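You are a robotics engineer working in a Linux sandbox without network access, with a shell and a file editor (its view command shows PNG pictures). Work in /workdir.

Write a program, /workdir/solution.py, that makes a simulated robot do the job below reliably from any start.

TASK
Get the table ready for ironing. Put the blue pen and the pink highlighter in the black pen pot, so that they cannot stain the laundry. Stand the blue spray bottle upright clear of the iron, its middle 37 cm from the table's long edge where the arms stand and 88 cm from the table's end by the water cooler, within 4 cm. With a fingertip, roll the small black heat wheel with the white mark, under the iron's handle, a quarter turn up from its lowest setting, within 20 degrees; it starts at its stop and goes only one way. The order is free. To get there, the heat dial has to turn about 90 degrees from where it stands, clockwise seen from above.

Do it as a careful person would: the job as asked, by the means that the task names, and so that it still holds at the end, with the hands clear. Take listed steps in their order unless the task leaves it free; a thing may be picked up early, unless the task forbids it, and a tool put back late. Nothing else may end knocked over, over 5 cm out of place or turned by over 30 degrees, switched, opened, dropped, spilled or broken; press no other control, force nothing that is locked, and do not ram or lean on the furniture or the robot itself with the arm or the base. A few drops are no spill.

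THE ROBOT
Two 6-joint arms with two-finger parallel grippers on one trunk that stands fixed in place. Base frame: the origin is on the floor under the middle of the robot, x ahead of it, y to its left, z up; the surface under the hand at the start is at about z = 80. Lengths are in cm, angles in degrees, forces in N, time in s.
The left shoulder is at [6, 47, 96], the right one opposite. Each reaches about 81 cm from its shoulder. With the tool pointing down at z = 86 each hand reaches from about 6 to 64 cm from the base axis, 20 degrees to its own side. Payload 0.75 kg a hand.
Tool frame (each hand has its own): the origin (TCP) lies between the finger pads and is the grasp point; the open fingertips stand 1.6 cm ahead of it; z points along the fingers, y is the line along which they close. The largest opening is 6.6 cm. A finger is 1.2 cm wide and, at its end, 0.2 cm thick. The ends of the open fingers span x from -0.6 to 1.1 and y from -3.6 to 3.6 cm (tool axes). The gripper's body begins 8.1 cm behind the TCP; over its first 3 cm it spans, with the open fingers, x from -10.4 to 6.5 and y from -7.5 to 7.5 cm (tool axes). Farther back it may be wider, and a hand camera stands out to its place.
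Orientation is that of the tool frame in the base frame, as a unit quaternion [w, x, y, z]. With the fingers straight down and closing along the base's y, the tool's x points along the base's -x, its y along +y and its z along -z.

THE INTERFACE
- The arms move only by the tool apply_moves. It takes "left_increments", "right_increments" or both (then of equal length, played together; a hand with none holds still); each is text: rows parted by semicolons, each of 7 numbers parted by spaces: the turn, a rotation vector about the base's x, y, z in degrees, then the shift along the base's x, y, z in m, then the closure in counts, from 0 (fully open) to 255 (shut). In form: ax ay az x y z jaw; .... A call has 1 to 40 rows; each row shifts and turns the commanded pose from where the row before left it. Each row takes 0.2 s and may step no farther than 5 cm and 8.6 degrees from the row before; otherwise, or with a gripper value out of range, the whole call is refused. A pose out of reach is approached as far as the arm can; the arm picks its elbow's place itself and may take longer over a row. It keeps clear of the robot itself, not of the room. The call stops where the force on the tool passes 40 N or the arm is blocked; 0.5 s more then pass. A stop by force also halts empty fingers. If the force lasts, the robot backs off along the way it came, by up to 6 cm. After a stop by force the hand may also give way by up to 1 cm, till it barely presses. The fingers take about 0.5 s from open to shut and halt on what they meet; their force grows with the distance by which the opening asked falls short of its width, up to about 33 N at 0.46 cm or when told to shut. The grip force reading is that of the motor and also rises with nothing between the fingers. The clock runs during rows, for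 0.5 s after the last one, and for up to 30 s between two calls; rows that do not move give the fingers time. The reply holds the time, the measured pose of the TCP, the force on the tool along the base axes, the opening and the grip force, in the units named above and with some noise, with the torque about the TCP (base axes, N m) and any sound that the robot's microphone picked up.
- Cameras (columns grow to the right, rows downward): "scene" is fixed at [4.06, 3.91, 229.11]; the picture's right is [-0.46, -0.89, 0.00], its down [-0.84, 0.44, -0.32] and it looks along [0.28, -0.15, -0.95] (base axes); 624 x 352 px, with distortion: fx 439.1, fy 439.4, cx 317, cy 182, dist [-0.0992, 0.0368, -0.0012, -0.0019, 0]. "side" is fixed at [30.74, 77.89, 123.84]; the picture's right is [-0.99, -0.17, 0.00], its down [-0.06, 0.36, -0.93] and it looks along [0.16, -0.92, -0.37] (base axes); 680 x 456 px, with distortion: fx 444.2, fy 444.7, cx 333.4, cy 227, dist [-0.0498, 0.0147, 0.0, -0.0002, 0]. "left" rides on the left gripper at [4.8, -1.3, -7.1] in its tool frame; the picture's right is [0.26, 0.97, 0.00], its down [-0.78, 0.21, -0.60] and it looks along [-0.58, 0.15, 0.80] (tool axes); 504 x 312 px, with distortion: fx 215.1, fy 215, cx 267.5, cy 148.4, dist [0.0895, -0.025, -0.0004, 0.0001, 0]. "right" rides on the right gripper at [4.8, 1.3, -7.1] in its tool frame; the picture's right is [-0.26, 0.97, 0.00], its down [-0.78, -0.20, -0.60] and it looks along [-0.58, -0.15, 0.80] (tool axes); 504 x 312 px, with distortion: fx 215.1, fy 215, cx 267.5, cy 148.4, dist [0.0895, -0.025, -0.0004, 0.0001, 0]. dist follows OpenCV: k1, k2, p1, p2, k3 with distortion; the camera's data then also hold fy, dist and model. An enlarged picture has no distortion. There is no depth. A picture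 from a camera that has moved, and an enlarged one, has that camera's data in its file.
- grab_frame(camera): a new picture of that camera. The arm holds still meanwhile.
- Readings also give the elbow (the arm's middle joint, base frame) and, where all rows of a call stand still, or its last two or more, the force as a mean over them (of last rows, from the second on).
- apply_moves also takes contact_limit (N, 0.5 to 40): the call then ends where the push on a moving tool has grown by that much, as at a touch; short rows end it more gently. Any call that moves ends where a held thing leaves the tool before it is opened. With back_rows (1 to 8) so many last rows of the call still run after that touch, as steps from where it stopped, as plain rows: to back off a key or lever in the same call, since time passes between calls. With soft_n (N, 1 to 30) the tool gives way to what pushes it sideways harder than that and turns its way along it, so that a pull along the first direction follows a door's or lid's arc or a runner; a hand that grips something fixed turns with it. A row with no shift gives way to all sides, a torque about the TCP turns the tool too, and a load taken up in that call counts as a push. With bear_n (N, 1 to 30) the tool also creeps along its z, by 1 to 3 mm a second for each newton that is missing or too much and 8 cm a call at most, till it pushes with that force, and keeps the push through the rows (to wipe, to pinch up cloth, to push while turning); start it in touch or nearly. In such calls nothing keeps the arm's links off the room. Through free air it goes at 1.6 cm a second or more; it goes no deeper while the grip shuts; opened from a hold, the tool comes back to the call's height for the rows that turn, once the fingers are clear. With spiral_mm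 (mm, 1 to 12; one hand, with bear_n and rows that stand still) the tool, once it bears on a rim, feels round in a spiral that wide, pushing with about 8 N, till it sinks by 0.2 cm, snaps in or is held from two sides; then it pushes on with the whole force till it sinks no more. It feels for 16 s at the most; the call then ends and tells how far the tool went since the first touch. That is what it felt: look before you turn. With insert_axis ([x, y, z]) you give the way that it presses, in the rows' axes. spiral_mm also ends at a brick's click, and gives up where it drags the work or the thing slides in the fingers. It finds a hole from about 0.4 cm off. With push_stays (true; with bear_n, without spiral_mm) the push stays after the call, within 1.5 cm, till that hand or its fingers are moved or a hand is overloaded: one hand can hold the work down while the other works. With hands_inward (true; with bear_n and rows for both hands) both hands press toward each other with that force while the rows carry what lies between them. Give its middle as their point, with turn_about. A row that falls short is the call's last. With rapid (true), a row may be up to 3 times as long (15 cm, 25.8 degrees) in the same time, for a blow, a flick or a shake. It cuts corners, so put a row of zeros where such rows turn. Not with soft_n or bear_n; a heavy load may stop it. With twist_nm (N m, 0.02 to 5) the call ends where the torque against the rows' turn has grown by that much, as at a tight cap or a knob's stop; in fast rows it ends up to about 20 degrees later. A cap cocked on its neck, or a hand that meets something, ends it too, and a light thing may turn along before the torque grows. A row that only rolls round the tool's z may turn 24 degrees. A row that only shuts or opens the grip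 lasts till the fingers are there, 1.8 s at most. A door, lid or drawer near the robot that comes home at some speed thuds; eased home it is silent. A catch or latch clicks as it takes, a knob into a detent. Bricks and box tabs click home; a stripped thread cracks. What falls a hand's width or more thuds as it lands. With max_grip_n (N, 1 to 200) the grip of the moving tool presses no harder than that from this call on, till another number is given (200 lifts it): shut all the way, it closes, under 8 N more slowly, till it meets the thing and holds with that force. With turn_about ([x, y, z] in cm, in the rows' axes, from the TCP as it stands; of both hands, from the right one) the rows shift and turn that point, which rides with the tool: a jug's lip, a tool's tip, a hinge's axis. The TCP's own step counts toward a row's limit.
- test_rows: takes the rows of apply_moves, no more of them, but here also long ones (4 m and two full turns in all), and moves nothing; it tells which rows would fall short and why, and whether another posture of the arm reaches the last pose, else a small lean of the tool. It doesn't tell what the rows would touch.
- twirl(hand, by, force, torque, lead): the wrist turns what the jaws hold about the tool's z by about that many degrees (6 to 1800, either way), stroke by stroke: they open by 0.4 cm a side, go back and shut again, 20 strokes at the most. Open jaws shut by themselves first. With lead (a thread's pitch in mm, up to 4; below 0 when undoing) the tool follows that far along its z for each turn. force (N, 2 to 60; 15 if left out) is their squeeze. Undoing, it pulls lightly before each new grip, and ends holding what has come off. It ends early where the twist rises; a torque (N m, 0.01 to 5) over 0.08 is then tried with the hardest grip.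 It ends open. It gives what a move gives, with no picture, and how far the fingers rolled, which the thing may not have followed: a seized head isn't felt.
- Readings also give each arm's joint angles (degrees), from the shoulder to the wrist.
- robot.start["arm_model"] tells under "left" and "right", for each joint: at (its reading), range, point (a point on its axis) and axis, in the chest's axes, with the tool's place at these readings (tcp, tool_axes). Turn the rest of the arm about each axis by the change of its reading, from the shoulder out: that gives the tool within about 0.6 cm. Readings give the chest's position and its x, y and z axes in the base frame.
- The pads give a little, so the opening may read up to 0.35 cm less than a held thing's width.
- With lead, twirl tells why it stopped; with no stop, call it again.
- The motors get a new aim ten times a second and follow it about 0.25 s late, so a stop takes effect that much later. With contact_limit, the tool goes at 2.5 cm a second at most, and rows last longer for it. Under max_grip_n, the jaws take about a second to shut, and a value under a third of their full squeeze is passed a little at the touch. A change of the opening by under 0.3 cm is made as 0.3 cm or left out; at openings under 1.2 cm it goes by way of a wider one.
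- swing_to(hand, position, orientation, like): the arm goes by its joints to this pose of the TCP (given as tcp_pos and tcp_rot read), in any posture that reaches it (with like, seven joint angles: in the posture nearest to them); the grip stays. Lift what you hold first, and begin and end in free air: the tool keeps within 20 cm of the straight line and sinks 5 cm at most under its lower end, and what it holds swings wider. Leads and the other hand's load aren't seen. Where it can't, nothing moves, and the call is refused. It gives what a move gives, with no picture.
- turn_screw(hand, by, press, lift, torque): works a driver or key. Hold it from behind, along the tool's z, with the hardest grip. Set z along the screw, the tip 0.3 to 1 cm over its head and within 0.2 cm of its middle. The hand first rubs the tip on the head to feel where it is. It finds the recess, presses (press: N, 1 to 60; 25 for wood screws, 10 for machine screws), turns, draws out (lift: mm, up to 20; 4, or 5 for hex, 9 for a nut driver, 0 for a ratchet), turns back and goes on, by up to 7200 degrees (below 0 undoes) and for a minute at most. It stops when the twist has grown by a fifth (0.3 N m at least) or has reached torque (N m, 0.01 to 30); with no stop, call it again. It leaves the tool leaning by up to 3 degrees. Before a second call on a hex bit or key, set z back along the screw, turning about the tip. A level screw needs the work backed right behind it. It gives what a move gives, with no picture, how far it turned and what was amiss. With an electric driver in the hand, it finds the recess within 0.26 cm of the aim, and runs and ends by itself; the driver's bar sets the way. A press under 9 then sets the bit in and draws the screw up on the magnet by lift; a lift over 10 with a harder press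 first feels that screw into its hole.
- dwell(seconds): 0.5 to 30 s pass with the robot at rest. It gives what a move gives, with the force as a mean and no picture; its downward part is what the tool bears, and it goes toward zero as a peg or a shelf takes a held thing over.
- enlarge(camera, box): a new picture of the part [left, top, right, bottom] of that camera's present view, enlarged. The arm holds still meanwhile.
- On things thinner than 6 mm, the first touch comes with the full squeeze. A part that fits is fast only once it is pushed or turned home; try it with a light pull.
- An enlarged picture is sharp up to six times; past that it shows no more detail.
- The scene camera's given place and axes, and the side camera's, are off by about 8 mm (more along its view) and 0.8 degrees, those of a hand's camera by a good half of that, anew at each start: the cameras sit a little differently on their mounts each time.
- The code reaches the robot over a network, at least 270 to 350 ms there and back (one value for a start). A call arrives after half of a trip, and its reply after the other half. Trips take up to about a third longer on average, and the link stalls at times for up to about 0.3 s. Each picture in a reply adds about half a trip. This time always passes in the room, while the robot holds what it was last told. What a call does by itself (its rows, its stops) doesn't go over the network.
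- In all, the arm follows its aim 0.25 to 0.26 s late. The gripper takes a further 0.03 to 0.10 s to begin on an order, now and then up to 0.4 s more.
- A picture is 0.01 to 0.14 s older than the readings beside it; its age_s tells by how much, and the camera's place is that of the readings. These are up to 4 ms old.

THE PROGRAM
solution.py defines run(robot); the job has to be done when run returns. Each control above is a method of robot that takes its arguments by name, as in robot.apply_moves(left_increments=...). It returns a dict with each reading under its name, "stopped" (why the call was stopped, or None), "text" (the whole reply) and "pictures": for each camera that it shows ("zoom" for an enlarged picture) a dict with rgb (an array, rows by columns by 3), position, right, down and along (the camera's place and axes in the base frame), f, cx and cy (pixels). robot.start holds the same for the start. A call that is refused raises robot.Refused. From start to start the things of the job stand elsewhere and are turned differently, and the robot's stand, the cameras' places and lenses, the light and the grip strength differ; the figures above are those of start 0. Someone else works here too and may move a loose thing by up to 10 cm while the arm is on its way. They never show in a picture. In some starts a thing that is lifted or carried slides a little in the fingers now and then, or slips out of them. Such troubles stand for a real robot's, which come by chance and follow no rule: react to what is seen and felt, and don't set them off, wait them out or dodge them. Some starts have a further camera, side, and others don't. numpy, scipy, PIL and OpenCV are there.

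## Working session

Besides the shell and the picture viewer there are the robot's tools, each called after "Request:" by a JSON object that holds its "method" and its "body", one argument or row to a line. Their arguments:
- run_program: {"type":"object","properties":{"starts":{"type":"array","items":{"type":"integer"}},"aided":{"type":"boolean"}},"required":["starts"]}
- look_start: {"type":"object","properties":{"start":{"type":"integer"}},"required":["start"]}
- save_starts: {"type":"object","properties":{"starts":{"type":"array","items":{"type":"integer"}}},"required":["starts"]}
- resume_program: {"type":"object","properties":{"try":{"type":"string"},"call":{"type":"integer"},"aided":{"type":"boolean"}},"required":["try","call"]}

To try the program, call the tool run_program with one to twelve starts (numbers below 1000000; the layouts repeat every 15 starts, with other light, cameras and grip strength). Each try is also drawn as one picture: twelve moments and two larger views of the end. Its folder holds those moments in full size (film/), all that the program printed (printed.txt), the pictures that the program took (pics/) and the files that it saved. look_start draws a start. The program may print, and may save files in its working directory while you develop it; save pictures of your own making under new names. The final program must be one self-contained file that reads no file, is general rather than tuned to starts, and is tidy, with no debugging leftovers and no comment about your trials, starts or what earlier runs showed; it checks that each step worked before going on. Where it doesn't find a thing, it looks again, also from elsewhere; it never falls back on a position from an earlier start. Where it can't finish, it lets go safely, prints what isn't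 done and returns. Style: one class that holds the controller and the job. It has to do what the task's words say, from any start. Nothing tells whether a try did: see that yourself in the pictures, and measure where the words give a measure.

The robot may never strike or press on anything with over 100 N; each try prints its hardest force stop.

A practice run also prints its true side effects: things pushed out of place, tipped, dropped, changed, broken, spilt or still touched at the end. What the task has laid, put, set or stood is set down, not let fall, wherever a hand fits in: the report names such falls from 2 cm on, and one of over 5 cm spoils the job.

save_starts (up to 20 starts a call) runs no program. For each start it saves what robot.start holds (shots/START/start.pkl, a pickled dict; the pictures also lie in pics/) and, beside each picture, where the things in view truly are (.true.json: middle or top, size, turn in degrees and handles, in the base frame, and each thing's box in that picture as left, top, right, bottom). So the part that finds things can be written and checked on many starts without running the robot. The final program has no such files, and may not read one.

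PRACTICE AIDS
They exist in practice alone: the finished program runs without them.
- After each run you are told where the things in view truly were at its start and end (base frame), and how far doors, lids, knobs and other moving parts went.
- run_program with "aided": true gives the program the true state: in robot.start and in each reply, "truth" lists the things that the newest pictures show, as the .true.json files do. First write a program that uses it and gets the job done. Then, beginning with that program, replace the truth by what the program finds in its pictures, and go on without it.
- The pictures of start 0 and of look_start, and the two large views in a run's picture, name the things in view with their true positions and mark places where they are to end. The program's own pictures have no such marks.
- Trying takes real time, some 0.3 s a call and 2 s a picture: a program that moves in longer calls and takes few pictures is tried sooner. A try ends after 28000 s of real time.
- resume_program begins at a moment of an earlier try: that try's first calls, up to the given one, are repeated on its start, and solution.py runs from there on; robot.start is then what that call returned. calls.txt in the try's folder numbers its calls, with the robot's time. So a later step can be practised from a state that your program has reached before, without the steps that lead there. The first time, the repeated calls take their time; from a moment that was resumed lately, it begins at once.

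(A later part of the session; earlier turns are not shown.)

```bash
cd /workdir; wc -l parts/*.py; cat parts/00_head.py parts/10_kin.py parts/15_move.py
```

```text
  224 parts/00_head.py
   81 parts/10_kin.py
  109 parts/15_move.py
  112 parts/20_pics.py
  100 parts/30_cal.py
   32 parts/35_survey.py
   57 parts/40_find.py
   47 parts/45_table.py
  111 parts/50_watch.py
  137 parts/55_plan.py
  117 parts/60_carry.py
   80 parts/65_wheel.py
   55 parts/70_main.py
    4 parts/99_run.py
 1266 total
"""Get the table ready for ironing.

Lengths are in cm and angles in degrees, in the robot's base frame. A pose is a
4 x 4 matrix. The readings and the cameras' given places are a few degrees off,
so the program first calibrates them against each other; all poses after that
are the corrected ones.
"""
import itertools
from collections import Counter

import cv2
import numpy as np
from scipy import ndimage
from scipy.optimize import least_squares
from scipy.spatial import ConvexHull
from scipy.spatial.transform import Rotation

HANDS = ("left", "right")
JOINTS = [0, 1, 3, 4, 5, 6]  # the third of the seven readings is no joint
INWARD = {"left": -1.0, "right": 1.0}  # sign of a heading toward the other arm
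UP = np.array([0.0, 0.0, 1.0])
STILL = (np.zeros(3), np.zeros(3))  # a step that neither turns nor shifts
STRAIGHT_ELBOW = 55.0
TABLE_Z = 80.0

BOTTLE_FROM_EDGE, BOTTLE_FROM_END, BOTTLE_WITHIN = 37.0, 88.0, 2.8
WHEEL_TURN, WHEEL_WITHIN = 90.0, 14.0
WHEEL_PITCH, LONGEST_STROKE = 32.0, 46.0
PENS = ("highlighter", "pen")
THINGS = ("pot", "bottle", "iron", *PENS)
TRIES = 7
HANDOVER_COST = 3.0
CARRY_HEIGHT = 4.5
LONGEST_SLIDE = 3.3  # a load that bears higher than this stands on something
LANE = 2.2  # from the pot's middle, for the second pen
SURE = 0.38  # the score from which a match is believed
GLIMPSE = 0.14  # the score that confirms a thing where it is expected
ROOMY = 6.0  # a gap that is as good as any wider one

FULL_OPENING = 6.6
TIP_Z = 1.6  # the fingertips, ahead of the TCP
TIP_CORNERS = np.array([[0.85, -3.3, TIP_Z], [0.85, 3.3, TIP_Z]])  # of the open fingers, on the camera's side
LOW_CORNER = np.array([-0.35, 0.0, TIP_Z])  # of the shut fingers, on the other side

WORK_AREA = (np.array([16.0, -52.0]), np.array([84.0, 56.0]))

# Postures: radius from the shoulder, heading, height, pitch and roll.
PARKED = (27, -35, 112, 90, 0)
SURVEY = [(36, 30, 110, 90, 0), (48, 40, 106, 85, 75), (62, 25, 107, 35, 160), (40, 35, 106, 80, -80),
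          (56, 40, 107, 45, -160), (64, 20, 107, 40, -160)]
SEARCH = [(46, 40, 112, 85, 0), (56, 30, 112, 65, 160), (50, 65, 112, 70, 160)]
END_VIEWS = [(52, -55, 106, 75, 0), (60, -55, 104, 25, -160), (58, -70, 108, 60, 0)]


def pose(rotation, position):
    matrix = np.eye(4)
    matrix[:3, :3], matrix[:3, 3] = rotation, position
    return matrix


def turn(vector):
    """The rotation matrix of a rotation vector in degrees."""
    return cv2.Rodrigues(np.radians(np.asarray(vector, float)))[0]


def apply(matrix, points):
    return np.asarray(points) @ matrix[:3, :3].T + matrix[:3, 3]


def shifted(matrix, shift):
    return pose(matrix[:3, :3], matrix[:3, 3] + shift)


def spin_between(start, end):
    """The rotation vector that turns one pose's axes into another's."""
    return Rotation.from_matrix(end[:3, :3] @ start[:3, :3].T).as_rotvec(degrees=True)


def between(start, end, share):
    return pose(turn(share * spin_between(start, end)) @ start[:3, :3], (start + share * (end - start))[:3, 3])


def unit(vector):
    return vector / np.linalg.norm(vector, axis=-1, keepdims=True)


def level(heading):
    """The horizontal unit vector with this heading."""
    return np.array([np.cos(np.radians(heading)), np.sin(np.radians(heading)), 0.0])


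def heading_of(vector):
    return np.degrees(np.arctan2(vector[1], vector[0]))


def wrap(angle):
    return (angle + 180.0) % 360.0 - 180.0


def aim(heading, pitch, roll=0.0):
    """A tool orientation; with no roll its camera is below or behind the fingers."""
    return turn([0, 0, heading]) @ turn([0, 90.0 + pitch, 0]) @ turn([0, 0, roll])


def box(x, y, z):
    """The corners of a box with these ranges."""
    return np.array(list(itertools.product(x, y, z)), float)


def drum(*rings):
    """Points round an upright axis, on rings given as (radius, height)."""
    return np.array([radius * level(heading) + height * UP for radius, height in rings for heading in range(0, 360, 15)])


def rod(start, end, radius, height):
    """Points round the ends of a cylinder that lies along x."""
    return drum((radius, start), (radius, end))[:, ::-1] + height * UP


def skin(solids):
    """Points spread all over convex solids."""
    points = np.vstack([np.linspace(solid[:, None], solid, 7).reshape(-1, 3) for solid in solids])
    return points[np.unique(np.round(points / 0.7), axis=0, return_index=True)[1]]


def gripper(opening):
    """The gripper's convex parts in its tool frame: fingers, rail, plate, camera, weight and motor."""
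    inner = opening / 2
    finger = np.vstack([box((-0.35, 0.85), (inner, inner + 0.3), (TIP_Z,)),
                        box((-2.45, 2.95), (inner, inner + 2.5), (-8.1, -4.5))])
    return [finger, finger * [1, -1, 1], box((-2, 2), (-7.5, 7.5), (-10.5, -8.1)),
            box((-3.1, 3.1), (-5.2, 5.2), (-10.5, -8.1)), box((3, 6.7), (-2.6, 2.6), (-10, -6.8)),
            box((-10.4, -5), (-2.3, 2.3), (-13, -9.3)), box((-5, 3), (-3, 3), (-24, -10.5))]


def tints(colours):
    """How surely, from 0 to 1, each balanced colour is of each kind."""
    r, g, b = np.moveaxis(np.log(colours + 0.03), -1, 0)
    red, blue, light = r - g, b - g, (r + g + b) / 3

    def surely(*margins):
        return np.clip(0.5 + np.min(margins, axis=0) / 0.1, 0, 1).astype(np.float32)

    pink = surely(red - 0.16, 0.9 - red, blue + 0.02, light + 0.9)
    ink = surely(blue - 0.39, 0.05 - red, b + 0.8)
    neutral = surely(red + 0.13, 0.3 - red, 0.35 - blue, blue + 0.3)
    return {
        "pink": pink,
        "ink": ink,
        "aqua": surely(-red - 0.14, blue - 0.04, 0.5 - blue, blue - red + b / 2 - 0.22),
        "black": np.minimum(neutral, surely((-light - 0.5) / 9)),
        "mesh or pen": np.max([np.minimum(neutral, surely((-light - 0.25) / 2)), pink, ink], axis=0),
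        "slate": surely(-light - 0.12, light + 1.6, red + 0.09, 0.2 - red, blue + 0.2),
        "white": surely(b - 0.13, 0.16 - abs(red)),
        "yellow": surely(-blue - 0.5, light + 0.6),
        "wood": surely(red - 0.14, -blue - 0.08),
        "grey": surely(0.09 - abs(red), 0.08 - abs(blue), light + 0.45, 0.18 - light),
        "pad": surely(-red - 0.13, 0.42 - blue, -b - 0.15),
    }


# Each thing's convex parts by colour, with their weights in a match. A thing's frame stands on
# the table; x points to the pen's tip, the highlighter's white end, the nozzle or the iron's tip.
POT_RADIUS, POT_HEIGHT, POT_FLOOR = 4.0, 9.8, 0.5
WHEEL_HEIGHT, WHEEL_RADIUS, MARK_RADIUS = 6.5, 2.0, 1.15
HEAD_HEIGHT = 17.1
HALF_LENGTH = {"pen": 7.1, "highlighter": 6.1}
GRIP_AT = {"pen": 4.6, "highlighter": 4.4}  # from the middle
THICKNESS = {"pen": 1.0, "highlighter": 1.7, "bottle": 1.8}  # where the fingers hold it
IRON_SOLE = np.array([[x, side * y, z] for x, y in ((8.1, 0), (4, 3), (-2, 5.1), (-10.8, 5))
                      for side in (-1, 1) for z in (4.0, 5.2)])
SHAPES = {
    "pen": [("ink", 0.75, [rod(-6.6, 2.0, 0.5, 0.5)]), ("black", 0.25, [rod(2.0, 5.7, 0.5, 0.5)])],
    "highlighter": [("pink", 0.9, [rod(-6.1, 5.1, 0.85, 0.85)]), ("white", 0.1, [rod(5.1, 6.1, 0.75, 0.85)])],
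    "pot": [("mesh or pen", 1.0, [drum((3.9, 0), (POT_RADIUS, POT_HEIGHT))])],
    "bottle": [("aqua", 0.5, [drum((3.7, 1), (3.7, 4), (2.7, 7)), drum((2.7, 7), (3.5, 10), (3.1, 11.8), (1.6, 13.4))]),
               ("black", 0.5, [box((-2.6, 3.3), (-0.9, 0.9), (16.3, 17.9)), rod(3.3, 4.6, 0.65, 17.2),
                               drum((1.5, 13.4), (1.5, 15))])],
    "iron": [("slate", 0.8, [IRON_SOLE, box((-12.8, -8.8), (-3.1, 3.1), (5, 8.3)), rod(-8, 5.2, 1.6, 13.2)]),
             ("yellow", 0.2, [rod(-16.5, -13.5, 0.65, 6)])],
}


def solids_of(name):
    return [solid for _, _, solids in SHAPES[name] for solid in solids]


def in_pot(place):
    """Only in the pot does a thing stand tilted."""
    return place[2, 2] < 0.9


def other_hand(hand):
    return HANDS[1 - HANDS.index(hand)]


def cost_of(option):
    return option[0]


class Setback(Exception):
    """A step did not work out."""


class IroningJob:
    """Controls both arms and does the job."""

    def __init__(self, robot):
        self.robot = robot
        self.readings = robot.start
        self.arms = {hand: self.arm_at_zero(hand) for hand in HANDS}
        self.joint_error = {hand: np.zeros(6) for hand in HANDS}
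        self.camera_error = {camera: np.zeros(6) for camera in HANDS + ("scene",)}
        self.opening = {hand: FULL_OPENING for hand in HANDS}
        self.finger_mask = {}
        self.reference = None
        self.edge = self.goal = None
        self.places, self.obstacles, self.potted = {}, {}, set()
        self.held = {}
        self.first_mark = self.mark = None
        self.press = 1.8  # how far the fingertip is aimed into the wheel's rim
        self.mounts = {hand: self.picture(hand, robot.start) for hand in HANDS}
        for hand, mount in self.mounts.items():
            mount["pose"] = np.linalg.inv(self.read_tool(hand)) @ mount["given"]

    # ------------------------------------------------------------- kinematics

    def arm_at_zero(self, hand):
        """The arm's model, in the base frame and with all joints at zero."""
        start = self.robot.start
        model = start["arm_model"][hand]
        chest = pose(np.array(start["chest axes"]).T, start["chest position"])
        axes = unit(np.array(model["axis"])[JOINTS])
        points = np.array(model["point"])[JOINTS]
        links = [chest @ link for link in self.chain(axes, points, -np.array(model["at"])[JOINTS])]
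        return {
            "axes": np.array([link[:3, :3] @ axis for link, axis in zip(links, axes)]),
            "points": np.array([apply(link, point) for link, point in zip(links, points)]),
            "tool": links[-1] @ pose(Rotation.from_matrix(np.array(model["tool_axes"]).T).as_matrix(), model["tcp"]),
            "range": np.array(model["range"])[JOINTS],
        }

    @staticmethod
    def chain(axes, points, angles):
        """How each link moves when the joints turn by these angles."""
        links, link = [], np.eye(4)
        for axis, point, angle in zip(axes, points, angles):
            rotation = turn(axis * angle)
            link = link @ pose(rotation, point - rotation @ point)
            links.append(link)
        return links

    def forward(self, hand, angles):
        arm = self.arms[hand]
        return self.chain(arm["axes"], arm["points"], angles)[-1] @ arm["tool"]

    def inverse(self, hand, target, near=0.0, spare=4.0):
        """Joint angles for a tool pose, with the forearm's roll not far from near, or None."""
        arm = self.arms[hand]
        shoulder, elbow, wrist = arm["points"][[1, 2, 4]]
        reach = apply(target @ np.linalg.inv(arm["tool"]), wrist) - shoulder
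        upper, lower = np.linalg.norm(elbow - shoulder), np.linalg.norm(wrist - elbow)
        cosine = (reach @ reach - upper**2 - lower**2) / (2 * upper * lower)
        if abs(cosine) > 1:
            return None
        bend = np.arccos(cosine)
        lean = np.arctan2(np.hypot(*reach[:2]), reach[2]) - np.arctan2(lower * np.sin(bend), upper + lower * cosine)
        crank = np.arctan2(*(elbow - shoulder)[[0, 2]])
        heading, lift, fold = heading_of(reach), np.degrees(lean - crank), np.degrees(bend + crank)
        rest = (turn([0, 0, heading]) @ turn([0, lift + fold, 0])).T @ target[:3, :3] @ arm["tool"][:3, :3].T
        signs = np.sign(arm["axes"].sum(axis=1))
        roll = near * signs[3]
        if np.hypot(*rest[:2, 2]) > 0.02:
            upright = heading_of(rest[:, 2])
            roll = upright if abs(upright - roll) < 120 else wrap(upright + 180)
        rest = turn([0, 0, -roll]) @ rest
        pitch = np.degrees(np.arctan2(rest[0, 2], rest[2, 2]))
        spin = heading_of((turn([0, -pitch, 0]) @ rest)[:, 0])
        angles = np.array([heading, lift, fold, roll, pitch, spin]) * signs
        low, high = arm["range"].T
        return angles if np.all((angles > low + spare) & (angles < high - spare)) else None

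    def shoulder(self, hand):
        return self.arms[hand]["points"][1]

    def read_angles(self, hand):
        return np.array(self.readings[hand + "_joint angles"])[JOINTS]

    def correction(self, hand, angles, error):
        """What carries a pose that is read at these joint angles to the real one."""
        return self.forward(hand, angles + error) @ np.linalg.inv(self.forward(hand, angles))

    def read_tool(self, hand):
        rotation = Rotation.from_quat(self.readings[hand + "_tcp_rot"], scalar_first=True)
        return pose(rotation.as_matrix(), self.readings[hand + "_tcp_pos"])

    def tool(self, hand):
        """The tool's present pose."""
        return self.correction(hand, self.read_angles(hand), self.joint_error[hand]) @ self.read_tool(hand)

    def posture(self, hand, radius, heading, height, pitch, roll=0.0):
        """A tool pose in the arm's own plane; heading and roll count inward."""
        heading *= INWARD[hand]
        position = self.shoulder(hand) * [1, 1, 0] + radius * level(heading) + height * UP
        return pose(aim(heading, pitch, roll * INWARD[hand]), position)

    # ----------------------------------------------------------------- motion

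    def send(self, hand, steps, **options):
        """Play steps (turn, shift) as rows.

        The friction of a nearly straight arm reads as a large force, so a stop
        there only ends the move; the callers see how far it got.
        """
        counts = round(255 * (1 - self.opening[hand] / FULL_OPENING))
        rows = [" ".join(f"{value:.5f}" for value in np.r_[spin, shift / 100]) + f" {counts}" for spin, shift in steps]
        for first in range(0, len(rows), 40):
            increments = {hand + "_increments": ";".join(rows[first:first + 40])}
            self.readings = self.robot.apply_moves(**increments, **options)
            if hand in self.held and self.width(hand) < THICKNESS[self.held[hand][0]] / 3:
                raise Setback(f"the {self.held.pop(hand)[0]} slipped out of the fingers")
            if self.readings["stopped"] and self.read_angles(hand)[2] > STRAIGHT_ELBOW:
                raise Setback(f"the {hand} arm was {self.readings['stopped']}")
            if self.readings["stopped"]:
                return

    @staticmethod
    def steps(start, end, stride):
        """A straight way between two poses, in equal steps."""
        spin, shift = spin_between(start, end), end[:3, 3] - start[:3, 3]
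        count = int(max(np.linalg.norm(shift) / stride, np.linalg.norm(spin) / min(8.0, 3 * stride))) + 1
        return [(spin / count, shift / count)] * count

    def miss(self, hand, target):
        """How far the tool is from a pose, with 15 degrees counted as 1 cm."""
        tool = self.tool(hand)
        return np.linalg.norm((target - tool)[:3, 3]) + np.linalg.norm(spin_between(tool, target)) / 15

    def move(self, hand, target, within, stride=2.0):
        """Move the tool straight to a pose in free air, and take up the soft joints' lag."""
        for _ in range(6):
            if self.miss(hand, target) < within:
                return
            self.send(hand, self.steps(self.tool(hand), target, stride))
        if self.miss(hand, target) > within + 1:
            raise Setback(f"the {hand} hand does not get to its place")

    def push(self, hand, shift):
        """Shift the tool's aim slowly, whether or not the tool can follow."""
        self.send(hand, self.steps(np.eye(4), pose(np.eye(3), shift), 0.4))

    def creep(self, hand, target):
        """Move straight to a pose in short legs, so that the joints' slack cannot lead the tool astray."""
        start = self.tool(hand)
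        for share in np.linspace(0, 1, len(self.steps(start, target, 0.8)) + 1)[1:]:
            self.send(hand, self.steps(self.tool(hand), between(start, target, share), 1.0))

    def lower(self, hand, target):
        """Let the hand sink to about a pose, till it bears lightly; gives how far above it that is."""
        force = 4
        for _ in range(5):
            before = self.tool(hand)[2, 3] - target[2, 3]
            self.send(hand, [STILL] * int(3 * np.clip(before, 0, 7) + 7), bear_n=force, insert_axis=[0, 0, -1])
            height = self.tool(hand)[2, 3] - target[2, 3]
            if height < 0.3 or (before - height < 0.3 and force > 4):
                break
            force += 3 * (before - height < 5)
        return height

    def follow(self, hand, path, stride):
        """Move the tool along closely spaced poses."""
        steps, last = [], path[0]
        for here, ahead in zip(path[1:], path[2:] + [None]):
            if ahead is None or len(self.steps(last, ahead, stride)) > 1:
                steps, last = steps + self.steps(last, here, stride), here
        self.send(hand, steps)

    def travel(self, hand, target):
        """Go to a pose by the joints, with the shoulder raised as far as the things on the way ask."""
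        error, bulk, end = self.joint_error[hand], self.bulk(hand), self.inverse(hand, target)
        if end is None:
            raise Setback(f"the {hand} hand cannot reach its place")

        def route(first, second):
            start = self.read_angles(hand) + error
            stops = [start, start - first * np.eye(6)[1], end - second * np.eye(6)[1], end]
            legs = [np.linspace(a, b, int(np.abs(b - a).max() / 3) + 2)[1:] for a, b in zip(stops, stops[1:])]
            return np.vstack([start] + legs)

        def risk(way):
            poses = [self.forward(hand, angles) for angles in way]
            heights = [apply(tool, bulk)[:, 2].min() - TABLE_Z for tool in poses]
            return np.exp(-np.minimum(self.gaps(poses, bulk), heights)).sum() + 0.005 * len(way)

        for _ in range(3):
            way = min((route(*lifts) for lifts in itertools.product((0, 8, 16, 26), repeat=2)), key=risk)
            self.follow(hand, [self.forward(hand, angles - error) for angles in way], 3.0 if hand in self.held else 4.0)
            if self.miss(hand, target) < 5:
                return
        raise Setback(f"the {hand} hand does not get to its place")

    def grip(self, hand, opening):
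        """Set the fingers' opening; gives the width that they reach."""
        self.opening[hand] = opening
        self.send(hand, [STILL] * 7, max_grip_n=30)
        return self.width(hand)

    def width(self, hand):
        return self.readings[hand + "_gripper_width"]

    def park(self, hand):
        parked = self.posture(hand, *PARKED)
        if np.abs(self.read_angles(hand) - self.inverse(hand, parked)).max() > 8:
            self.travel(hand, parked)
```

```bash
cd /workdir; cat parts/55_plan.py parts/60_carry.py
```

```text
    # --------------------------------------------------------------- planning

    def load(self, hand):
        """The convex parts of what a hand holds, in its tool frame."""
        if hand not in self.held:
            return []
        name, hold = self.held[hand]
        return [apply(np.linalg.inv(hold), solid) for solid in solids_of(name)]

    def bulk(self, hand):
        return skin(gripper(self.width(hand)) + self.load(hand))

    def gaps(self, poses, points, ignore=None):
        """For each pose, how near the points that ride with it come to the things on the table."""
        points = np.array([apply(each, points) for each in poses])
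        gaps = np.full(points.shape[:2], ROOMY)
        for name, place in self.places.items():
            if name == "pot":
                x, y, z = np.moveaxis(points - place[:3, 3], -1, 0)
                gaps = np.minimum(gaps, np.hypot(np.hypot(x, y) - POT_RADIUS, np.maximum(z - POT_HEIGHT, 0)) - 0.25)
            elif name != ignore:
                for low, high, faces in self.obstacles[name]:
                    near = np.all((points > low) & (points < high), axis=2)
                    gaps[near] = np.minimum(gaps[near], (points[near] @ faces[:, :3].T + faces[:, 3]).max(axis=1))
        return gaps.min(axis=1)

    def rate(self, hand, way, points, ignore=None):
        """What speaks against a short way of tool poses: little room, or awkward joint angles."""
        angles = []
        for tool in way:
            angles.append(self.inverse(hand, tool, near=angles[-1][3] if angles else 0.0))
            if angles[-1] is None or np.ptp(angles[-2:], axis=0).max() > 60:
                return np.inf
        gap = self.gaps(way, points, ignore).min()
        _, _, fold, roll, bend, spin = np.abs(angles).T
        awkward = (np.exp(-bend.min() / 10) + np.exp((42 - fold.min()) / 5) + np.exp((spin.max() - 175) / 5)
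                   + (np.sin(np.radians(roll)) * bend).max() / 200)
        return 3 * np.exp(-gap) + awkward if gap > -0.5 else np.inf

    @staticmethod
    def holds(name):
        """Ways to hold a thing: what speaks against each, and the tool's pose in the thing's frame.

        The bottle is held by the flat sides of its head, clear of the trigger. A pen is held near
        one end, with the fingers slanted so that it can later hang down into the pot.
        """
        if name == "bottle":
            return [(abs(skew) / 60 + abs(pitch - 45) / 150, pose(aim(side + skew, pitch), [0.3, 0, HEAD_HEIGHT]))
                    for side, skew, pitch in itertools.product((0, 180), range(-16, 17, 8), (15, 22, 30, 45, 60, 80))]
        holds = []
        for side, slant in itertools.product((0, 180), (10, 20, 30)):
            rotation = aim(side, 90 - slant, 180)
            holds.append((abs(slant - 20) / 60, pose(rotation, -GRIP_AT[name] * level(side) - rotation @ LOW_CORNER)))
        return holds

    @staticmethod
    def way_to(name, grasp):
        """The tool poses over which a hand comes to a thing."""
        if name == "bottle":
            return [shifted(grasp, -distance * grasp[:3, 2]) for distance in (9, 4.5, 0)]
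        return [shifted(grasp, height * UP) for height in (9, 3, 0)]

    @staticmethod
    def way_down(place, hold):
        """The tool poses over which a thing is lowered to its place: upright on the table or into the pot."""
        height = POT_HEIGHT + 3 if in_pot(place) else CARRY_HEIGHT
        return [shifted(place @ hold, share * height * UP) for share in np.linspace(1, 0, 4)]

    def goal_places(self, hand, name, hold):
        """Places at which a thing that is held this way would be where it belongs."""
        if name == "bottle":
            spots = [self.goal + offset for offset in drum((0, 0), (1.0, 0), (2.0, 0))]
            gaps = self.gaps([pose(np.eye(3), spot) for spot in spots], drum((3.8, 0), (3.8, 5)), "bottle")
            spot = spots[np.argmin(3 * np.exp(-gaps) + 0.3 * np.linalg.norm(spots - self.goal, axis=1))]
            return [pose(turn(heading * UP), spot) for heading in range(0, 360, 12)]
        if "pot" not in self.places:
            return []
        side = 0 if hold[0, 3] < 0 else 180
        foot = HALF_LENGTH[name] * level(side) + THICKNESS[name] / 2 * UP
        lean = max(10.0, 30 - np.degrees(np.arccos(-hold[2, 2])))
        lanes = [np.zeros(3)]
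        for other in self.potted:
            lanes = [way * LANE * self.places[other][:3, 1] for way in (-1, 1)]
        places = []
        for heading, lane in itertools.product(range(-120, 121, 12), lanes):
            rotation = aim(heading, lean) @ aim(side, 90, 180).T
            spot = self.places["pot"][:3, 3] + lane + (POT_FLOOR + 0.1) * UP - 0.07 * lean * level(heading)
            places.append(pose(rotation, spot - rotation @ foot))
        return places

    def best_take(self, hand, name, place):
        """A hand's ways to hold a thing at a place, with their costs and the best first."""
        fingers = skin(gripper(FULL_OPENING if name == "bottle" else THICKNESS[name] + 3))
        rated = [(cost + self.rate(hand, self.way_to(name, place @ hold), fingers, name), hold)
                 for cost, hold in self.holds(name)]
        return sorted((each for each in rated if each[0] < np.inf), key=cost_of)

    def best_drop(self, hand, name, hold, places):
        """The cost and the best of these places for a thing that is held this way."""
        load = [apply(np.linalg.inv(hold), solid) for solid in solids_of(name)]
        points = skin(gripper(THICKNESS[name] + 1.5) + load)
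        return min(((self.rate(hand, self.way_down(place, hold), points, name), place) for place in places),
                   key=cost_of, default=(np.inf, None))

    def best_transfer(self, hand, name, place):
        """The cost and the best hold for bringing a thing from a place to where it belongs."""
        rated = [(cost + self.best_drop(hand, name, hold, self.goal_places(hand, name, hold))[0], hold)
                 for cost, hold in self.best_take(hand, name, place)[:8]]
        return min(rated, key=cost_of, default=(np.inf, None))

    def handover_places(self, giver, name, hold=None):
        """Free places between the arms from which the other hand can take a thing well."""
        taker = other_hand(giver)
        spots = apply(self.edge, self.grid((11, -24), (28, 25), 4.0, 0.0).reshape(-1, 3))
        spots = sorted(spots, key=lambda spot: max(np.linalg.norm(spot - self.shoulder(hand)) for hand in HANDS))
        places = [pose(turn((heading_of(spot - self.shoulder(taker)) + swing) * UP), spot)
                  for spot in spots for swing in (0, 45, 90, 135)]
        free = itertools.compress(places, self.gaps(places, skin(solids_of(name)), name) > 3.5)
        rated = [(cost, place) for place in itertools.islice(free, 40) for cost, _ in self.best_take(taker, name, place)[:1]]
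        return [place @ pose(turn(flip * UP), 0) for _, place in sorted(rated, key=cost_of)[:15] for flip in (0, 180)]

    def plan(self, name):
        """The hand and the hold for a thing, and whether it has to be left for the other hand."""
        start = self.places[name]
        options = [(*self.best_transfer(hand, name, start), hand, False) for hand in HANDS]
        for hand in HANDS if min(options, key=cost_of)[0] > HANDOVER_COST else ():
            takes = self.best_take(hand, name, start)[:8]
            places = self.handover_places(hand, name) if takes else []
            if places:
                later = self.best_transfer(other_hand(hand), name, places[0])[0]
                options += [(cost + self.best_drop(hand, name, hold, places)[0] + later + HANDOVER_COST / 2, hold, hand, True)
                            for cost, hold in takes]
        cost, hold, hand, handover = min(options, key=cost_of)
        if cost == np.inf:
            raise Setback(f"no hand can bring the {name} to its place")
        return hand, hold, handover

    # --------------------------------------------------------- moving a thing

    def confirm(self, hand, name):
        """Make sure that a thing is still in its place before the hand; a pen's place is set more exactly."""
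        place = self.places[name]
        if self.disturbed(place[:3, 3], name if name == "bottle" else None):
            raise Setback("something has been moved")
        if name in PENS:
            score, seen = self.fit_shape(name, [self.look(hand)], place[:3, 3], [heading_of(place[:3, 0])], 6.0, 0.1)
            along, across, _ = apply(np.linalg.inv(place), seen[:3, 3])
            if score < GLIMPSE or abs(along) > 2.5 or abs(across) > 1.8:
                raise Setback(f"the {name} is no longer where it was seen")
            self.set_place(name, shifted(place, across * place[:3, 1]))

    def take(self, hand, name, hold):
        """Come to a thing in two legs with a look after each, close the fingers on it and lift it."""
        self.opening[hand] = FULL_OPENING
        self.travel(hand, self.way_to(name, self.places[name] @ hold)[0])
        self.confirm(hand, name)
        far, near, _ = self.way_to(name, self.places[name] @ hold)
        self.move(hand, far, 1.0)
        self.move(hand, near, 0.7)
        self.confirm(hand, name)
        _, near, grasp = self.way_to(name, self.places[name] @ hold)
        if name == "bottle":
            self.move(hand, grasp, 0.5)
        else:
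            self.opening[hand] = THICKNESS[name] + 3
            self.move(hand, near, 0.35)
            self.lower(hand, grasp)
            self.push(hand, 0.35 * UP)  # eases the fingertips' load without lifting them
        width = self.grip(hand, 0.0)
        if not THICKNESS[name] - 0.6 < width < THICKNESS[name] + 0.6:
            raise Setback(f"the fingers missed the {name}")
        hold = np.linalg.inv(self.places[name]) @ self.tool(hand)
        hold = pose(turn(-wrap(2 * heading_of(hold[:3, 1]) - 180) / 2 * UP), 0) @ hold
        hold[1, 3] = 0.0
        self.held[hand] = (name, hold)
        self.forget(name)
        self.move(hand, shifted(self.tool(hand), (CARRY_HEIGHT if name == "bottle" else 8) * UP), 1.2, stride=1.0)

    def carry_upright(self, hand, target):
        """Carry the load to a pose without tilting it: low and round the things if there is room, else over them."""
        start, bulk = self.tool(hand), self.bulk(hand)
        across = np.cross(UP, unit((target - start)[:3, 3]))
        rated = []
        for share, swerve, rise in itertools.product((0.3, 0.5, 0.7), (0, 3, -3, 6, -6, 10, -10, 15, -15), (0, 11)):
            stops = [start, between(start, target, share), target]
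            stops = [start] + [shifted(stop, rise * UP + aside * across) for stop, aside in zip(stops, (0, swerve, 0))] + [target]
            path = [start] + [between(a, b, part) for a, b in zip(stops, stops[1:])
                              for part in np.linspace(0, 1, len(self.steps(a, b, 1.8)) + 1)[1:]]
            rated.append((self.rate(hand, path[3:], bulk) + abs(swerve) / 60 + rise / 8, path))
        cost, path = min(rated, key=cost_of)
        if cost == np.inf:
            raise Setback("there is no free way for the bottle")
        self.follow(hand, path, 2.0)

    def bring(self, hand, places):
        """Carry the load over the best of its places and check that nothing has moved meanwhile; gives the place."""
        name, hold = self.held[hand]
        for _ in range(4):
            cost, place = self.best_drop(hand, name, hold, places())
            if cost == np.inf:
                break
            above = self.way_down(place, hold)[0]
            if name == "bottle":
                self.carry_upright(hand, above)
            else:
                self.travel(hand, above)
            if self.disturbed(place[:3, 3], "pot" if in_pot(place) else None):
                self.observe()
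            elif self.miss(hand, above) < 4:
                return place
        raise Setback(f"no place is found for the {name}")

    def set_down(self, hand, find_places):
        """Lower the load at one of its places till it stands, let go and draw the hand clear."""
        name, hold = self.held[hand]
        blocked = []

        def places():
            return [place for place in find_places(hand, name, hold)
                    if all(np.linalg.norm(place[:3, 3] - spot) > 1.2 for spot in blocked)]

        for _ in range(4):
            place = self.bring(hand, places)
            way = self.way_down(place, hold)
            self.move(hand, way[0], 0.35 if in_pot(place) else 0.7)
            if self.lower(hand, way[-1]) > LONGEST_SLIDE:
                blocked.append(place[:3, 3])
            elif not (in_pot(place) and self.disturbed(place[:3, 3], "pot")):
                break
            self.move(hand, way[0], 1.2)
        else:
            raise Setback(f"something is in the way of the {name}")
        del self.held[hand]
        self.set_place(name, place)
        self.grip(hand, FULL_OPENING if name == "bottle" else THICKNESS[name] + 1.5)
        self.withdraw(hand)

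    def withdraw(self, hand):
        """Draw the hand away from its work: backward from under the iron's handle, else upward."""
        tool = self.tool(hand)
        at_wheel = "iron" in self.places and np.linalg.norm(tool[:3, 3] - self.wheel_centre()) < 8
        self.move(hand, shifted(tool, 7 * (-tool[:3, 2] if at_wheel else UP)), 2.0, stride=1.0)

    def put_away(self, name):
        """Bring a thing to where it belongs, or to where the other hand can take it."""
        for needed in (name, "pot") if name in PENS else (name,):
            if needed not in self.places:
                raise Setback(f"the {needed} is not found")
        if self.goal is None:
            self.find_goal()
        hand, hold, handover = self.plan(name)
        self.take(hand, name, hold)
        self.set_down(hand, self.handover_places if handover else self.goal_places)
```

```bash
cd /workdir; cat parts/65_wheel.py parts/70_main.py parts/99_run.py; cat dev/full.py; cat mk.sh; cat dev/sub.py
```

```text
    # --------------------------------------------------------- the heat wheel

    def wheel_centre(self):
        return self.places["iron"][:3, 3] + WHEEL_HEIGHT * UP

    def wheel_turn(self):
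        """How far the wheel has turned on the iron since its mark was first seen."""
        if self.first_mark is None:
            return 0.0
        return wrap(heading_of(self.places["iron"][:3, 0]) + self.first_mark - self.mark)

    @staticmethod
    def beside_wheel(centre, heading, back):
        """The tool's pose with its left fingertip beside the wheel's rim, or drawn back from there."""
        rotation, outward = aim(heading, WHEEL_PITCH, 180), level(heading + 90)
        tip = centre + (WHEEL_RADIUS + 0.25 + min(back / 4, 1.5)) * outward - 1.1 * level(heading) - 0.7 * UP
        return pose(rotation, tip - FULL_OPENING / 2 * outward - rotation @ LOW_CORNER - back * rotation[:, 2])

    def plan_wheel(self):
        """The hand and its heading for reaching in under the iron's handle from the side."""
        options, centre, iron = [], self.wheel_centre(), self.places["iron"]
        for hand, skew in itertools.product(HANDS, (0, -6, 6, -12)):
            heading = heading_of(iron[:3, 1] * np.sign(iron[:3, 1] @ (centre - self.shoulder(hand)))) + skew
            way = [self.beside_wheel(centre, heading, back) for back in (14, 7, 0)]
            options.append((self.rate(hand, way, skin(gripper(FULL_OPENING)), "iron") + abs(skew) / 10, hand, heading))
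        cost, hand, heading = min(options, key=cost_of)
        if cost == np.inf:
            raise Setback("no hand can reach the heat wheel")
        return hand, heading

    def read_wheel(self, hand, centre):
        """Note the mark's heading as a hand's camera sees it; gives the wheel's middle."""
        iron = heading_of(self.places["iron"][:3, 0])
        found = self.find_mark(self.look(hand), centre, iron - self.wheel_turn())
        if found is None:
            raise Setback("the heat wheel's mark is not seen")
        centre, self.mark = found
        if self.first_mark is None:
            self.first_mark = wrap(self.mark - iron)
        return centre

    def stroke(self, hand, centre, heading, angle, press):
        """Lay a fingertip against the wheel's rim, roll the wheel clockwise by an angle and draw back."""
        forward, outward = level(heading), level(heading + 90)
        start, clear = (self.beside_wheel(centre, heading, back) for back in (0, 6))
        self.move(hand, clear, 1.0)
        self.creep(hand, start)
        self.push(hand, press * (0.25 * forward - outward))
        end, aimed = self.tool(hand)[:3, 3] @ forward + np.radians(angle) * WHEEL_RADIUS, 0.0
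        while (rest := end - self.tool(hand)[:3, 3] @ forward) > 0.15 and aimed < 3.0:
            self.push(hand, (rest + 0.1) * forward)
            aimed += rest + 0.1
        self.push(hand, (press + 1.2) * (outward - 0.4 * forward))
        self.creep(hand, clear)

    def turn_wheel(self):
        """Roll the wheel stroke by stroke: harder where it doesn't follow, and softer where the iron gives way."""
        if "iron" not in self.places:
            raise Setback("the iron is not found")
        hand, heading = self.plan_wheel()
        centre = self.wheel_centre()
        self.opening[hand] = FULL_OPENING
        self.travel(hand, self.beside_wheel(centre, heading, 14))
        if self.disturbed(centre, "iron"):
            raise Setback("something has been moved")
        self.move(hand, self.beside_wheel(centre, heading, 6), 1.0)
        centre = self.read_wheel(hand, centre)
        for _ in range(5):
            before, last_centre = self.wheel_turn(), centre
            if WHEEL_TURN - before < WHEEL_WITHIN / 2:
                break
            angle = min(WHEEL_TURN - before, LONGEST_STROKE)
            self.stroke(hand, centre, heading, angle, self.press)
            centre = self.read_wheel(hand, centre)
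            if np.linalg.norm(centre - last_centre) > 0.5:
                self.press *= 0.7
            elif self.wheel_turn() - before < angle / 3:
                self.press = min(self.press + 0.3, 2.4)
        self.move(hand, self.beside_wheel(centre, heading, 14), 2.0)

    # ---------------------------------------------------------- the whole job

    def done(self, task):
        if task == "wheel":
            return "iron" in self.places and abs(self.wheel_turn() - WHEEL_TURN) < WHEEL_WITHIN
        if task == "bottle":
            return (self.goal is not None and task in self.places
                    and np.linalg.norm(self.places[task][:3, 3] - self.goal) < BOTTLE_WITHIN)
        return task in self.potted

    def open_tasks(self):
        """What is left to do. The bottle goes first, but after a pen that lies close to its goal."""
        tasks = ["bottle", *PENS, "wheel"]
        for name in PENS:
            if name in self.places and self.goal is not None:
                if np.linalg.norm(apply(self.places[name], skin(solids_of(name))) - self.goal, axis=1).min() < 7.5:
                    tasks.insert(0, tasks.pop(tasks.index(name)))
        return [task for task in tasks if not self.done(task)]

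    def recover(self):
        """After a setback: set down what is held, and draw the hands clear."""
        for hand in HANDS:
            if hand in self.held and self.attempt(self.set_down, hand, self.handover_places):
                continue
            if hand in self.held:
                self.attempt(self.lower, hand, shifted(self.tool(hand), -25 * UP))
                self.held.pop(hand, None)
            if self.tool(hand)[2, 3] < TABLE_Z + 22:
                self.attempt(self.grip, hand, min(self.width(hand) + 1.5, FULL_OPENING))
                self.attempt(self.withdraw, hand)

    def attempt(self, step, *arguments):
        """Run a step; tells whether it worked."""
        try:
            step(*arguments)
        except (Setback, self.robot.Refused) as setback:
            print(f"Setback: {setback}")
            return False
        return True

    def run(self):
        self.survey()
        self.attempt(self.find_goal)
        self.observe()
        tries, failures = Counter(), Counter()
        while tasks := [task for task in self.open_tasks() if tries[task] < TRIES]:
            task = min(tasks, key=lambda task: failures[task] // 2)
            tries[task] += 1
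            if not (self.attempt(self.turn_wheel) if task == "wheel" else self.attempt(self.put_away, task)):
                failures[task] += 1
                self.recover()
            self.attempt(self.observe)
        left = self.open_tasks()
        print("Not done: " + ", ".join(left) if left else "The table is ready for ironing.")


def run(robot):
    IroningJob(robot).run()
for n in ('put_away','take','set_down','travel','lower','recover','observe','turn_wheel','carry_upright','stroke','confirm'): trace(n)
for n in ('calibrate','find','find_in_pot','plan','bring','find_mark','disturbed'): trace(n,True)
_fs = IroningJob.fit_shape
def fit_shape(self, name, pictures, centre, headings, reach, step):
    r = _fs(self, name, pictures, centre, headings, reach, step)
    if reach == 6.0 and step == 0.1:
        say('= handfit', name, '%.2f' % r[0], apply(np.linalg.inv(self.places[name]), r[1][:3, 3])[:2]); DBG.append(('handfit', self.robot.n, [name, pictures, centre, headings], {}, r))
    return r
IroningJob.fit_shape = fit_shape
_print = print; SETBACKS = []
def print(*a):
    _print(*a); say('!!', *a); SETBACKS.append(a)
    if len(SETBACKS) > 5: raise RuntimeError('too many setbacks')
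def experiment(j): j.run()
#!/bin/bash
# mk.sh [experiment file]: builds solution.py; with a file, a development build
cd /workdir
if [ -z "$1" ]; then cat parts/*.py > solution.py; else cat parts/*.py dev/rec.py $1 > solution.py; fi
python -c "import ast;ast.parse(open('solution.py').read())" && wc -l solution.py
def sub(f,a,b,n=1):
    f='/workdir/parts/'+[x for x in __import__('os').listdir('/workdir/parts') if x.startswith(f)][0] if len(f)==2 else f
    s=open(f).read(); assert s.count(a)==n,(f,a,s.count(a)); open(f,'w').write(s.replace(a,b))
def between(f,a,b,new):
    f='/workdir/parts/'+[x for x in __import__('os').listdir('/workdir/parts') if x.startswith(f)][0] if len(f)==2 else f
    s=open(f).read(); i=s.index(a); j=s.index(b,i+1) if b else len(s); open(f,'w').write(s[:i]+new+s[j:])
```

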